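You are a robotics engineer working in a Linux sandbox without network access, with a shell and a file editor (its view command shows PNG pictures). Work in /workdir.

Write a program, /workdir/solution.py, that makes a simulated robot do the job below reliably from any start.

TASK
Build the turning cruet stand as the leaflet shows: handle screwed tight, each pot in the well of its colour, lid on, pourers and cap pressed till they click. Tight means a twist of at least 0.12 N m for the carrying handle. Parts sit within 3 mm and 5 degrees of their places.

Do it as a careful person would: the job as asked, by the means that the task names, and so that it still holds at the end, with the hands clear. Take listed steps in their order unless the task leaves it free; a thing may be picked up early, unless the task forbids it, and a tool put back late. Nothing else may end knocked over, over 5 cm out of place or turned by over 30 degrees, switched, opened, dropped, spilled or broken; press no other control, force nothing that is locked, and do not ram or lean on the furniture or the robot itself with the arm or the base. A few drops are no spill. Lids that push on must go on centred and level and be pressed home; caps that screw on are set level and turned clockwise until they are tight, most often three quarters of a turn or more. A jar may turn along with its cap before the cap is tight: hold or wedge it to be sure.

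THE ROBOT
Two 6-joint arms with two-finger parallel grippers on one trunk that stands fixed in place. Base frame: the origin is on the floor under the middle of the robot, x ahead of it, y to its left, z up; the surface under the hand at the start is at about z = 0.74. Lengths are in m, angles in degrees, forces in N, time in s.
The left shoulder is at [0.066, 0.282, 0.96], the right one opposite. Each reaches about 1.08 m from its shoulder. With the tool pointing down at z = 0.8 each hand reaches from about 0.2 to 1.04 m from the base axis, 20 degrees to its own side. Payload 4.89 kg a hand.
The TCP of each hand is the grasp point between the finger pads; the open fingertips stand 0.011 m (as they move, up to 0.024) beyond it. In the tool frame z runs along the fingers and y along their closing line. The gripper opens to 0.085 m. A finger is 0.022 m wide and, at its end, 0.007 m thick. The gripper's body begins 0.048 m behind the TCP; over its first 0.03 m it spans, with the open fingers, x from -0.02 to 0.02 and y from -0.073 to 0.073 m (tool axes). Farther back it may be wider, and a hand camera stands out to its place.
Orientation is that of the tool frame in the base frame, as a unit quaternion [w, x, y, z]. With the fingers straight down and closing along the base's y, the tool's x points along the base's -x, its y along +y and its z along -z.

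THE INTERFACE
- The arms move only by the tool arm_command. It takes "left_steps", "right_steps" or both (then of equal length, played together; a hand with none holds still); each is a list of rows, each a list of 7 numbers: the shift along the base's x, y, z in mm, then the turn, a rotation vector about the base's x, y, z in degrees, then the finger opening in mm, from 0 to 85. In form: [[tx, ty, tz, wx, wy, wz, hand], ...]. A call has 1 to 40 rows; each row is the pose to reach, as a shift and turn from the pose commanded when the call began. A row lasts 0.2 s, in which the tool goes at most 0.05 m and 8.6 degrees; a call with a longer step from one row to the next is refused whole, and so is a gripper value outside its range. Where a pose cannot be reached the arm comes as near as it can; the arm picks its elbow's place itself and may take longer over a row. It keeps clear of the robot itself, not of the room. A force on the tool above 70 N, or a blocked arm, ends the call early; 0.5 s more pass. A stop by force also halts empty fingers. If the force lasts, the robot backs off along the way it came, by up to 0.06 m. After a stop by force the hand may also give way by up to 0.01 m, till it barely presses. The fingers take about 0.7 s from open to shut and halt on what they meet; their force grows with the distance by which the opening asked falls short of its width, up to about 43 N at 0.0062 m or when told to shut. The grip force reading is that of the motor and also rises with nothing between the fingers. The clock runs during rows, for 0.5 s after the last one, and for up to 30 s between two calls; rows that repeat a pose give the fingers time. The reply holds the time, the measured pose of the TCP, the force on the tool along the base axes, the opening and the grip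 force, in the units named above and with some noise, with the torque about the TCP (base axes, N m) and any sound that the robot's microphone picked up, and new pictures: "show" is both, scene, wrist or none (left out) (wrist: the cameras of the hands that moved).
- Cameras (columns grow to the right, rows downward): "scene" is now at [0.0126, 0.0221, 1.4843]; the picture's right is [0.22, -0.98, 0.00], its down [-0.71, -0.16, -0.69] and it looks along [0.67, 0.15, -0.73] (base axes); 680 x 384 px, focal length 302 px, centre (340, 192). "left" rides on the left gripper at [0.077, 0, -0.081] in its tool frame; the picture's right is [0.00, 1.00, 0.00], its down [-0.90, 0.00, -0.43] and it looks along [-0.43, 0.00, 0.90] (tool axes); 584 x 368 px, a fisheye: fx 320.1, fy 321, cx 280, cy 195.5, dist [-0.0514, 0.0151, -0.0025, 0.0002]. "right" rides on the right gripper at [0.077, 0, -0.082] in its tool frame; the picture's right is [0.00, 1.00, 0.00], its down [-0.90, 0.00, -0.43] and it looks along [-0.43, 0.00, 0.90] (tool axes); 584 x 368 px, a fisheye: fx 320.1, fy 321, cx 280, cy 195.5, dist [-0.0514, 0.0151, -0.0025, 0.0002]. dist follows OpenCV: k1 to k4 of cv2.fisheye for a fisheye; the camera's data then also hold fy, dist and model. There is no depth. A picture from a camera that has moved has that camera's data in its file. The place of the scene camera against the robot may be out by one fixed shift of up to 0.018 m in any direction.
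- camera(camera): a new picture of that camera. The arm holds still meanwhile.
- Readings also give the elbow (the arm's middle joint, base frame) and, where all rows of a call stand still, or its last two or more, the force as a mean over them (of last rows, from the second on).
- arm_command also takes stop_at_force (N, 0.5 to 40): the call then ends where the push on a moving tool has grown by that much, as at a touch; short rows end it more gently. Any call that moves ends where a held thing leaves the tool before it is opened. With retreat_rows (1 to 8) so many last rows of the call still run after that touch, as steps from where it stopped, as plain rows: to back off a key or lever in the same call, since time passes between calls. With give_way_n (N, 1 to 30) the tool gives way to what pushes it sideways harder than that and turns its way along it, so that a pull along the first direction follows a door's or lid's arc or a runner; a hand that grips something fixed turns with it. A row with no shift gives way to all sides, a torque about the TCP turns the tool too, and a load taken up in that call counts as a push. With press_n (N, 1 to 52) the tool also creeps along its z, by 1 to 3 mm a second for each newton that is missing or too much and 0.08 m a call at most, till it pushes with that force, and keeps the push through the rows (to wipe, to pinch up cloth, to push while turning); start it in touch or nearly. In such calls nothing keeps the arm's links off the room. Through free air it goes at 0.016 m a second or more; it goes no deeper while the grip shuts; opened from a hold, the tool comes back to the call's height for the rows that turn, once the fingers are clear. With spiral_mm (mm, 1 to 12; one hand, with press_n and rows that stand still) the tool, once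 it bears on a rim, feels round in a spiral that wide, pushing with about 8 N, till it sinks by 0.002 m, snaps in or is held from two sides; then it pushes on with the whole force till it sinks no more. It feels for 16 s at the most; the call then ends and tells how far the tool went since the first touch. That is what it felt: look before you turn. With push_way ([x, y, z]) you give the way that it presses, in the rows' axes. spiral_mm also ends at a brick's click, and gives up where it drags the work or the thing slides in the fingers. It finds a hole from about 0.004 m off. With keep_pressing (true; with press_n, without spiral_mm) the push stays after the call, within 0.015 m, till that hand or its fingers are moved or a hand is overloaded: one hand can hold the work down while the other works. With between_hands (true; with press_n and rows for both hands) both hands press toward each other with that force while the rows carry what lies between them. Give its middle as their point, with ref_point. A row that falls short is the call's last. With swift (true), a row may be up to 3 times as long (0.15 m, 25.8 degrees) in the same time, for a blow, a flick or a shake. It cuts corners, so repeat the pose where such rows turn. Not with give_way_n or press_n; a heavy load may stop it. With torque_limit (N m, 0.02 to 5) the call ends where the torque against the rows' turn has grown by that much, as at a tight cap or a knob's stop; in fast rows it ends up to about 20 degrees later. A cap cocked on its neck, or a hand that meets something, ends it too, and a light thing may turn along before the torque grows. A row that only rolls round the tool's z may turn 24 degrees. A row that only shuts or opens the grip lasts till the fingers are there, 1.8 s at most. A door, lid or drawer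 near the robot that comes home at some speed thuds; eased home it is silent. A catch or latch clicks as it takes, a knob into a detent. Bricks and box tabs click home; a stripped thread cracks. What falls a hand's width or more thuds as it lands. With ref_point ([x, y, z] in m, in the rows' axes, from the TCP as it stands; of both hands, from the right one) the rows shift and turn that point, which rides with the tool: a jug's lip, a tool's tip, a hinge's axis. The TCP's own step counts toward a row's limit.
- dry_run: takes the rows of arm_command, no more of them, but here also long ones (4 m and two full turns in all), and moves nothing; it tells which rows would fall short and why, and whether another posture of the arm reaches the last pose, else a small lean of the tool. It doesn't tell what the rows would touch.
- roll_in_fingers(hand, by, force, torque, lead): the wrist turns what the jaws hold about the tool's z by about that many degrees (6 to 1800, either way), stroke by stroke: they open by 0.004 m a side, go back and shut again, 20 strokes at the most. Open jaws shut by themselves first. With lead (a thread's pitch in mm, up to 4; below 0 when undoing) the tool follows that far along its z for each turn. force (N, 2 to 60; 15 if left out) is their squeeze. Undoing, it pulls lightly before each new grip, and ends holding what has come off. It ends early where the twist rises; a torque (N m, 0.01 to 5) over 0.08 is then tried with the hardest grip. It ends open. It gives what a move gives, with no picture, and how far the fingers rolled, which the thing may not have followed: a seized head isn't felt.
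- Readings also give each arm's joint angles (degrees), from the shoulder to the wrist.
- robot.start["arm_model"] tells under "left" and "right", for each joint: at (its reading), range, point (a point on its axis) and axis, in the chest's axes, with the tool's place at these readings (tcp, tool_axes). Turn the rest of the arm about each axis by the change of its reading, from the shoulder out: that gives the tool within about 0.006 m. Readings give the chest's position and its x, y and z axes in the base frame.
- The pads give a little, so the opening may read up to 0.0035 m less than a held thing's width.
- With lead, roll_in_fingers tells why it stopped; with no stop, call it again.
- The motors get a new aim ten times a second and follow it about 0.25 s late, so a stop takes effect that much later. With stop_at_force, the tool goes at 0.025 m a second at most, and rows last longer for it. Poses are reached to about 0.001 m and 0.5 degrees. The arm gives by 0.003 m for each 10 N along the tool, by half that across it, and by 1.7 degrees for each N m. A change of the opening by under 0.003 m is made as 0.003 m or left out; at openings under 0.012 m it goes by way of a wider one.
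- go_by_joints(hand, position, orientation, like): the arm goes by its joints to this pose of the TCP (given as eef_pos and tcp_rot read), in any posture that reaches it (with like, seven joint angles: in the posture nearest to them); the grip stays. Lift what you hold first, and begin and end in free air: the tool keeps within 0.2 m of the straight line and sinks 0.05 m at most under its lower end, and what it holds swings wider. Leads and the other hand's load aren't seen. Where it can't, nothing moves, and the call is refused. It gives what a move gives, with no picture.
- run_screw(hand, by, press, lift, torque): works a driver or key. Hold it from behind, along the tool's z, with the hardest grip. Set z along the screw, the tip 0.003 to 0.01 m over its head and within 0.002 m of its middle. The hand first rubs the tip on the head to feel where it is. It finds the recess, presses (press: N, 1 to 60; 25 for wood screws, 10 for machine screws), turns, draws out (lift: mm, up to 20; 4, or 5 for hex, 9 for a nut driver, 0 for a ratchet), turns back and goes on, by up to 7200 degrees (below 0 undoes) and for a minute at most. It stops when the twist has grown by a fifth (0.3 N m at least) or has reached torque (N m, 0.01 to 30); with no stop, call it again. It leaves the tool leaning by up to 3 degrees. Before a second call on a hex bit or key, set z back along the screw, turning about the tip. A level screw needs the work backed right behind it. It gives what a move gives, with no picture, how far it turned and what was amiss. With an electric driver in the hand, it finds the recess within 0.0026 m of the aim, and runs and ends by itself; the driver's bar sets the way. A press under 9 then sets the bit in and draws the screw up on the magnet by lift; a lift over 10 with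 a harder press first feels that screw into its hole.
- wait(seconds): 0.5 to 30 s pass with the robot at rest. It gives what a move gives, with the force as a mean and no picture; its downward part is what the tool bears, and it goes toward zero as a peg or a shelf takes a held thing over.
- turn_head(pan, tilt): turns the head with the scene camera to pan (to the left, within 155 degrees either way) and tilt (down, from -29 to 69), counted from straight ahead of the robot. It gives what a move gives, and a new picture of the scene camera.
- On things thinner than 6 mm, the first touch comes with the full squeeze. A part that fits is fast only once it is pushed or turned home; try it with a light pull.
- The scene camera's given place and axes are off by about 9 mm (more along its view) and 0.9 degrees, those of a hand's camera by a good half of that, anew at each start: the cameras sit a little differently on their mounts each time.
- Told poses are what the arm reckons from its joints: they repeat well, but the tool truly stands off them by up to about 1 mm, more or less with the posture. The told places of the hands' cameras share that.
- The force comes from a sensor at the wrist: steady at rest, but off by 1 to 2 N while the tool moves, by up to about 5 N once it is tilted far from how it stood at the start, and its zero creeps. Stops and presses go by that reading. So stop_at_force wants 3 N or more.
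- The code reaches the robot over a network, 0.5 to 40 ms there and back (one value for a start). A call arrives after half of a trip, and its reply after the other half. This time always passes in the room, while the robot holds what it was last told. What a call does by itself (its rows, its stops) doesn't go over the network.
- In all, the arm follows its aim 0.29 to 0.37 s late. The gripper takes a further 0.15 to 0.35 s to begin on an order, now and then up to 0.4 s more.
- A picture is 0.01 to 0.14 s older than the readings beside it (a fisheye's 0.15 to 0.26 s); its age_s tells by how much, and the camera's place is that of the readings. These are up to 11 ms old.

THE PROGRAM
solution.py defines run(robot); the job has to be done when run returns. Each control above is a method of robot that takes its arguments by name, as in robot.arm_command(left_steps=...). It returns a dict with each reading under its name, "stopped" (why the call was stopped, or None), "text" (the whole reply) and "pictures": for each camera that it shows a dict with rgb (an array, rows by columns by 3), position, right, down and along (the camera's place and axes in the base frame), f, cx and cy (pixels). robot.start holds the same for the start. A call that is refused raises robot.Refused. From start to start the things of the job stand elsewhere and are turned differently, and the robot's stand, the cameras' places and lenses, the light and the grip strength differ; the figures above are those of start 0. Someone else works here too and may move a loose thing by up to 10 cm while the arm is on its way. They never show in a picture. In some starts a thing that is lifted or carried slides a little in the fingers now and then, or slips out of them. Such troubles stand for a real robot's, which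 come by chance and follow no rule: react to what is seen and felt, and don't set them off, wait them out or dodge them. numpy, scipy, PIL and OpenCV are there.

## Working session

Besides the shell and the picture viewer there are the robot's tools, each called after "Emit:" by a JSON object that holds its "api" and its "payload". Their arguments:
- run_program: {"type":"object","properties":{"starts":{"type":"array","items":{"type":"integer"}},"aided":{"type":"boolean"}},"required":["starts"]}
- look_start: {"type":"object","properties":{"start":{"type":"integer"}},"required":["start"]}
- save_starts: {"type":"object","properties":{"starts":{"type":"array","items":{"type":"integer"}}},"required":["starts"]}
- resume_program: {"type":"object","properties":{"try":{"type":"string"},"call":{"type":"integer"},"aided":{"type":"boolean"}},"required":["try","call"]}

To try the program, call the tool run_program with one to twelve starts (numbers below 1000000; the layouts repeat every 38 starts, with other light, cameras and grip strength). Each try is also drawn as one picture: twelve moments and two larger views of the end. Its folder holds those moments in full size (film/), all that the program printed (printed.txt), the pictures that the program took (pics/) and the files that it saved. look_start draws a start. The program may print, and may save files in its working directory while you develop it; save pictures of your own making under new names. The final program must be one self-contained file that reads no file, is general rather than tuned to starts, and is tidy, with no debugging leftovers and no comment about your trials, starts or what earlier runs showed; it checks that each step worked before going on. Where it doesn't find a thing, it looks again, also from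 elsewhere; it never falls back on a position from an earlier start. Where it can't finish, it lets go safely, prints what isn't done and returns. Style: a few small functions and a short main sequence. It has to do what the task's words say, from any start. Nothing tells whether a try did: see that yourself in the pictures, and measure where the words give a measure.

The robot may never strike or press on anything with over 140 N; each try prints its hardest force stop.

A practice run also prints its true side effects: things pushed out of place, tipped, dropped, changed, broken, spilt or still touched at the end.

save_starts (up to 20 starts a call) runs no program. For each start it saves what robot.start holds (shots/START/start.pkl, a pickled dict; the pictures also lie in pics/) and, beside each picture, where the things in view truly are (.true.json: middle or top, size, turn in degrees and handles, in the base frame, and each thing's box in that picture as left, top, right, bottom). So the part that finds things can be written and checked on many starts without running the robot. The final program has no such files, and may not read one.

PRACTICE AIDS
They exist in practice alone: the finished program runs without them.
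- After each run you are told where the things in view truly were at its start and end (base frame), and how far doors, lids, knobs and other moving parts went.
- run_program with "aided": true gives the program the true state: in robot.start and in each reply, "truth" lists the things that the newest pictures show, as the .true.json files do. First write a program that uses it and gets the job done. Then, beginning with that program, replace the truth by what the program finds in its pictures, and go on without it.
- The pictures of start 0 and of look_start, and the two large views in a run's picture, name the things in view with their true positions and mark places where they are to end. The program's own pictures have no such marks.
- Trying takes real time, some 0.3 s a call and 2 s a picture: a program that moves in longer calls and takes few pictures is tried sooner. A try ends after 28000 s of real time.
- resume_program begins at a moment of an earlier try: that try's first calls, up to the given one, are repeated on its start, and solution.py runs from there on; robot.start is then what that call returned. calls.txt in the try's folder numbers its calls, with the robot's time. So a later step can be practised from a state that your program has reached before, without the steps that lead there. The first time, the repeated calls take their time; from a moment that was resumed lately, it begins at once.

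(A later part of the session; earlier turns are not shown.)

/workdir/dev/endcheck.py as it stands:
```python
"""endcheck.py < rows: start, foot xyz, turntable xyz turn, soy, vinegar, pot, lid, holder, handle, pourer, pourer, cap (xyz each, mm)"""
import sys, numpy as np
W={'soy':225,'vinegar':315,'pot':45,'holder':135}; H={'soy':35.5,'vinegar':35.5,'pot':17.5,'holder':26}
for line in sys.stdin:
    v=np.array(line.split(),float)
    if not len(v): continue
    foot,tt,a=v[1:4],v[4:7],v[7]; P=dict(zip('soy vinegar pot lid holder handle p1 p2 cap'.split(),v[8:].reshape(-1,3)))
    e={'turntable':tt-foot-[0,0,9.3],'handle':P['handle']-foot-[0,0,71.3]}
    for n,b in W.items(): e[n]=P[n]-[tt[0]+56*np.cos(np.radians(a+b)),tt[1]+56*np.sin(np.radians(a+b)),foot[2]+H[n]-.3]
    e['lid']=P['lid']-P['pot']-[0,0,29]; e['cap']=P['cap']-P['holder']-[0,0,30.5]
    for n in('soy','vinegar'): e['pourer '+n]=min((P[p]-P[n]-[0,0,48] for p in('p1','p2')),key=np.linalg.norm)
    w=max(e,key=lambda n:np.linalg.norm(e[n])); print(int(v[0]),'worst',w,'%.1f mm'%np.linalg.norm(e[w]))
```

View /workdir/runs/030_start3077/film.png

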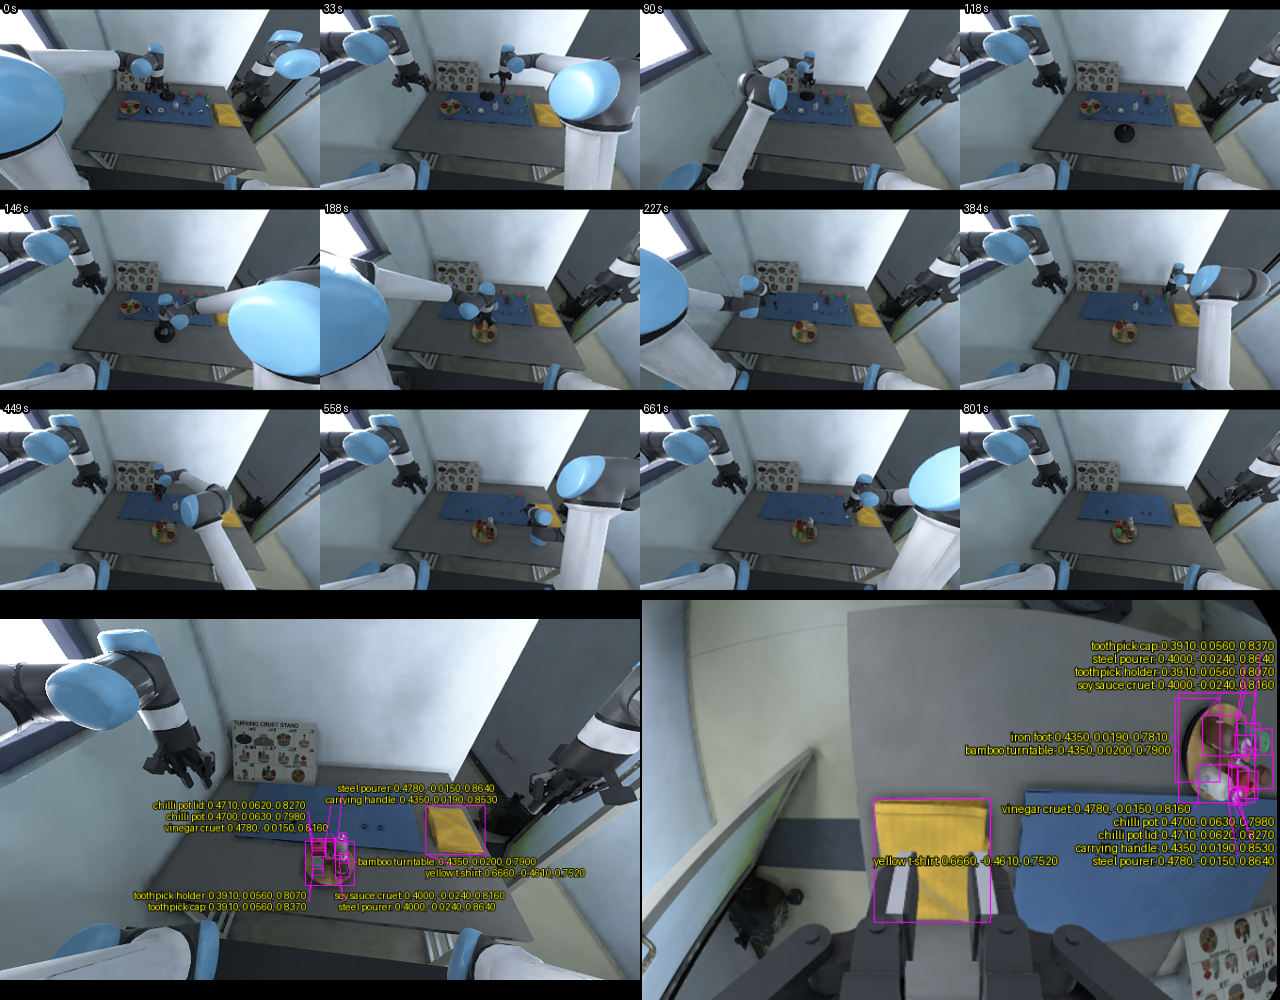

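```bash
cd /workdir && python3 dev/endcheck.py <<'E'
3076 695 263 793 695 263 802 162 744 289 828 669 312 828 645 238 810 646 238 839 721 213 818 695 263 864 744 289 876 669 312 876 721 213 849
3077 435 19 781 435 20 790 6 400 -24 816 478 -15 816 470 63 798 471 62 827 391 56 807 435 19 853 478 -15 864 400 -24 864 391 56 837
E
cat runs/028_*/printed.txt runs/029_*/printed.txt runs/030_*/printed.txt | sed -E 's/While at the [a-z 2]+: //; s/the (pourer 2|pourer|holder|vinegar|soy|cap|turntable|ring|pot|handle|lid)/PART/' | sort | uniq -c; grep -l slipped runs/028_*/printed.txt runs/029_*/printed.txt runs/030_*/printed.txt | wc -l; ls pics shots | head -20
```

```text
3076 worst soy 1.1 mm
3077 worst lid 1.4 mm
      3 PART did not stay where it was put.
      1 PART does not go onto its seat.
      9 PART is no longer where it was.
      1 PART is not home.
     26 The cruet stand is built.
     11 a part has slipped.
      1 the fingers did not shut on PART as they should.
8
pics:

shots:
0
1
10
11
12
13
14
15
16
17
18
19
2
20
21
22
23
```

```bash
cd /workdir && python3 - <<'E'
import cv2,glob,numpy as np
best=[]
for f in glob.glob('runs/0[0-1]*/pics/*_left.png')[:0]: pass
im=cv2.imread('start0/pics/000_scene.png'); cv2.imwrite('/tmp/s0.png',cv2.resize(im,None,fx=2,fy=2,interpolation=cv2.INTER_CUBIC))
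E
ls runs | head -12; ls runs/001*/pics 2>/dev/null | head -30; ls /tmp/*.png | head -30
```

```text
002_start1
004_start0
005_start0
006_start0
007_start0
008_start0
009_start0
010_start0
011_start0
012_start38
012_start40
012_start41
/tmp/a.png
/tmp/b.png
/tmp/c.png
/tmp/d.png
/tmp/m.png
/tmp/s0.png
```

View /tmp/s0.png

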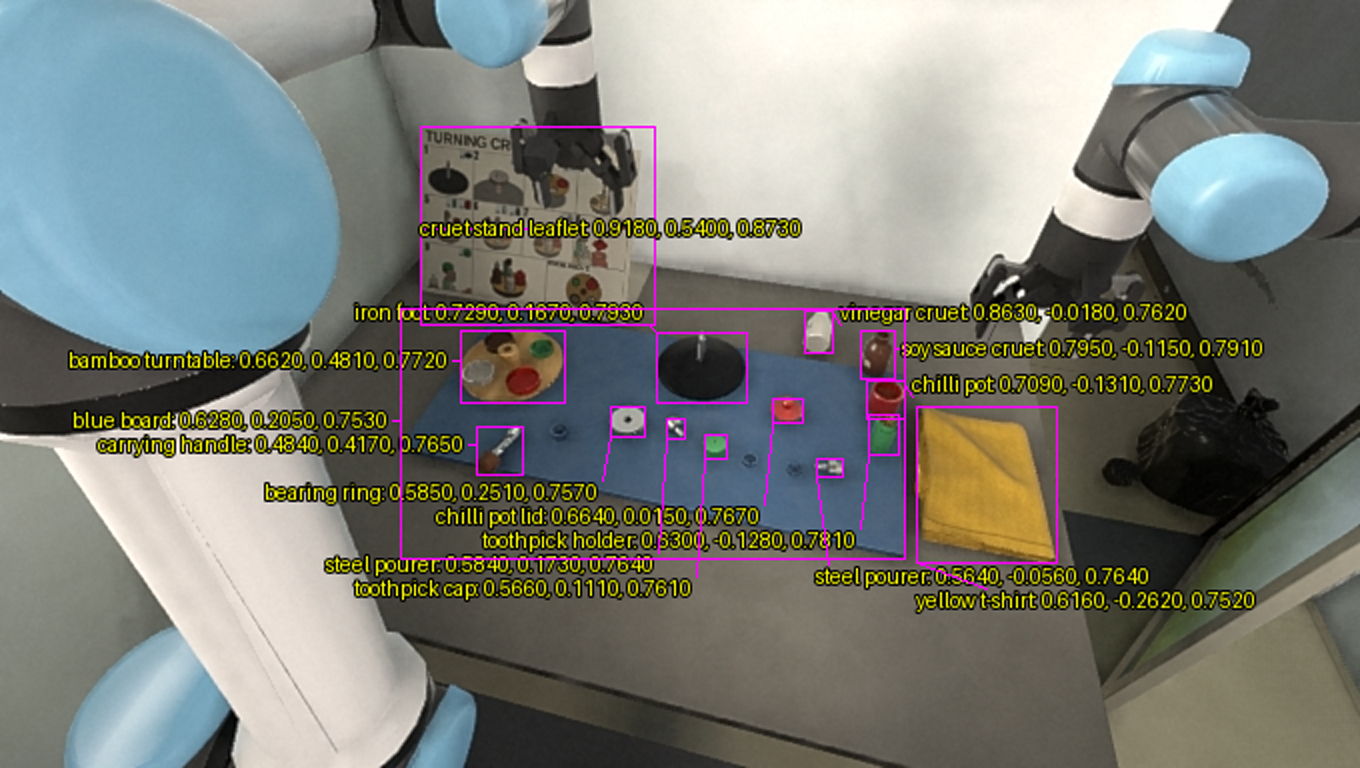

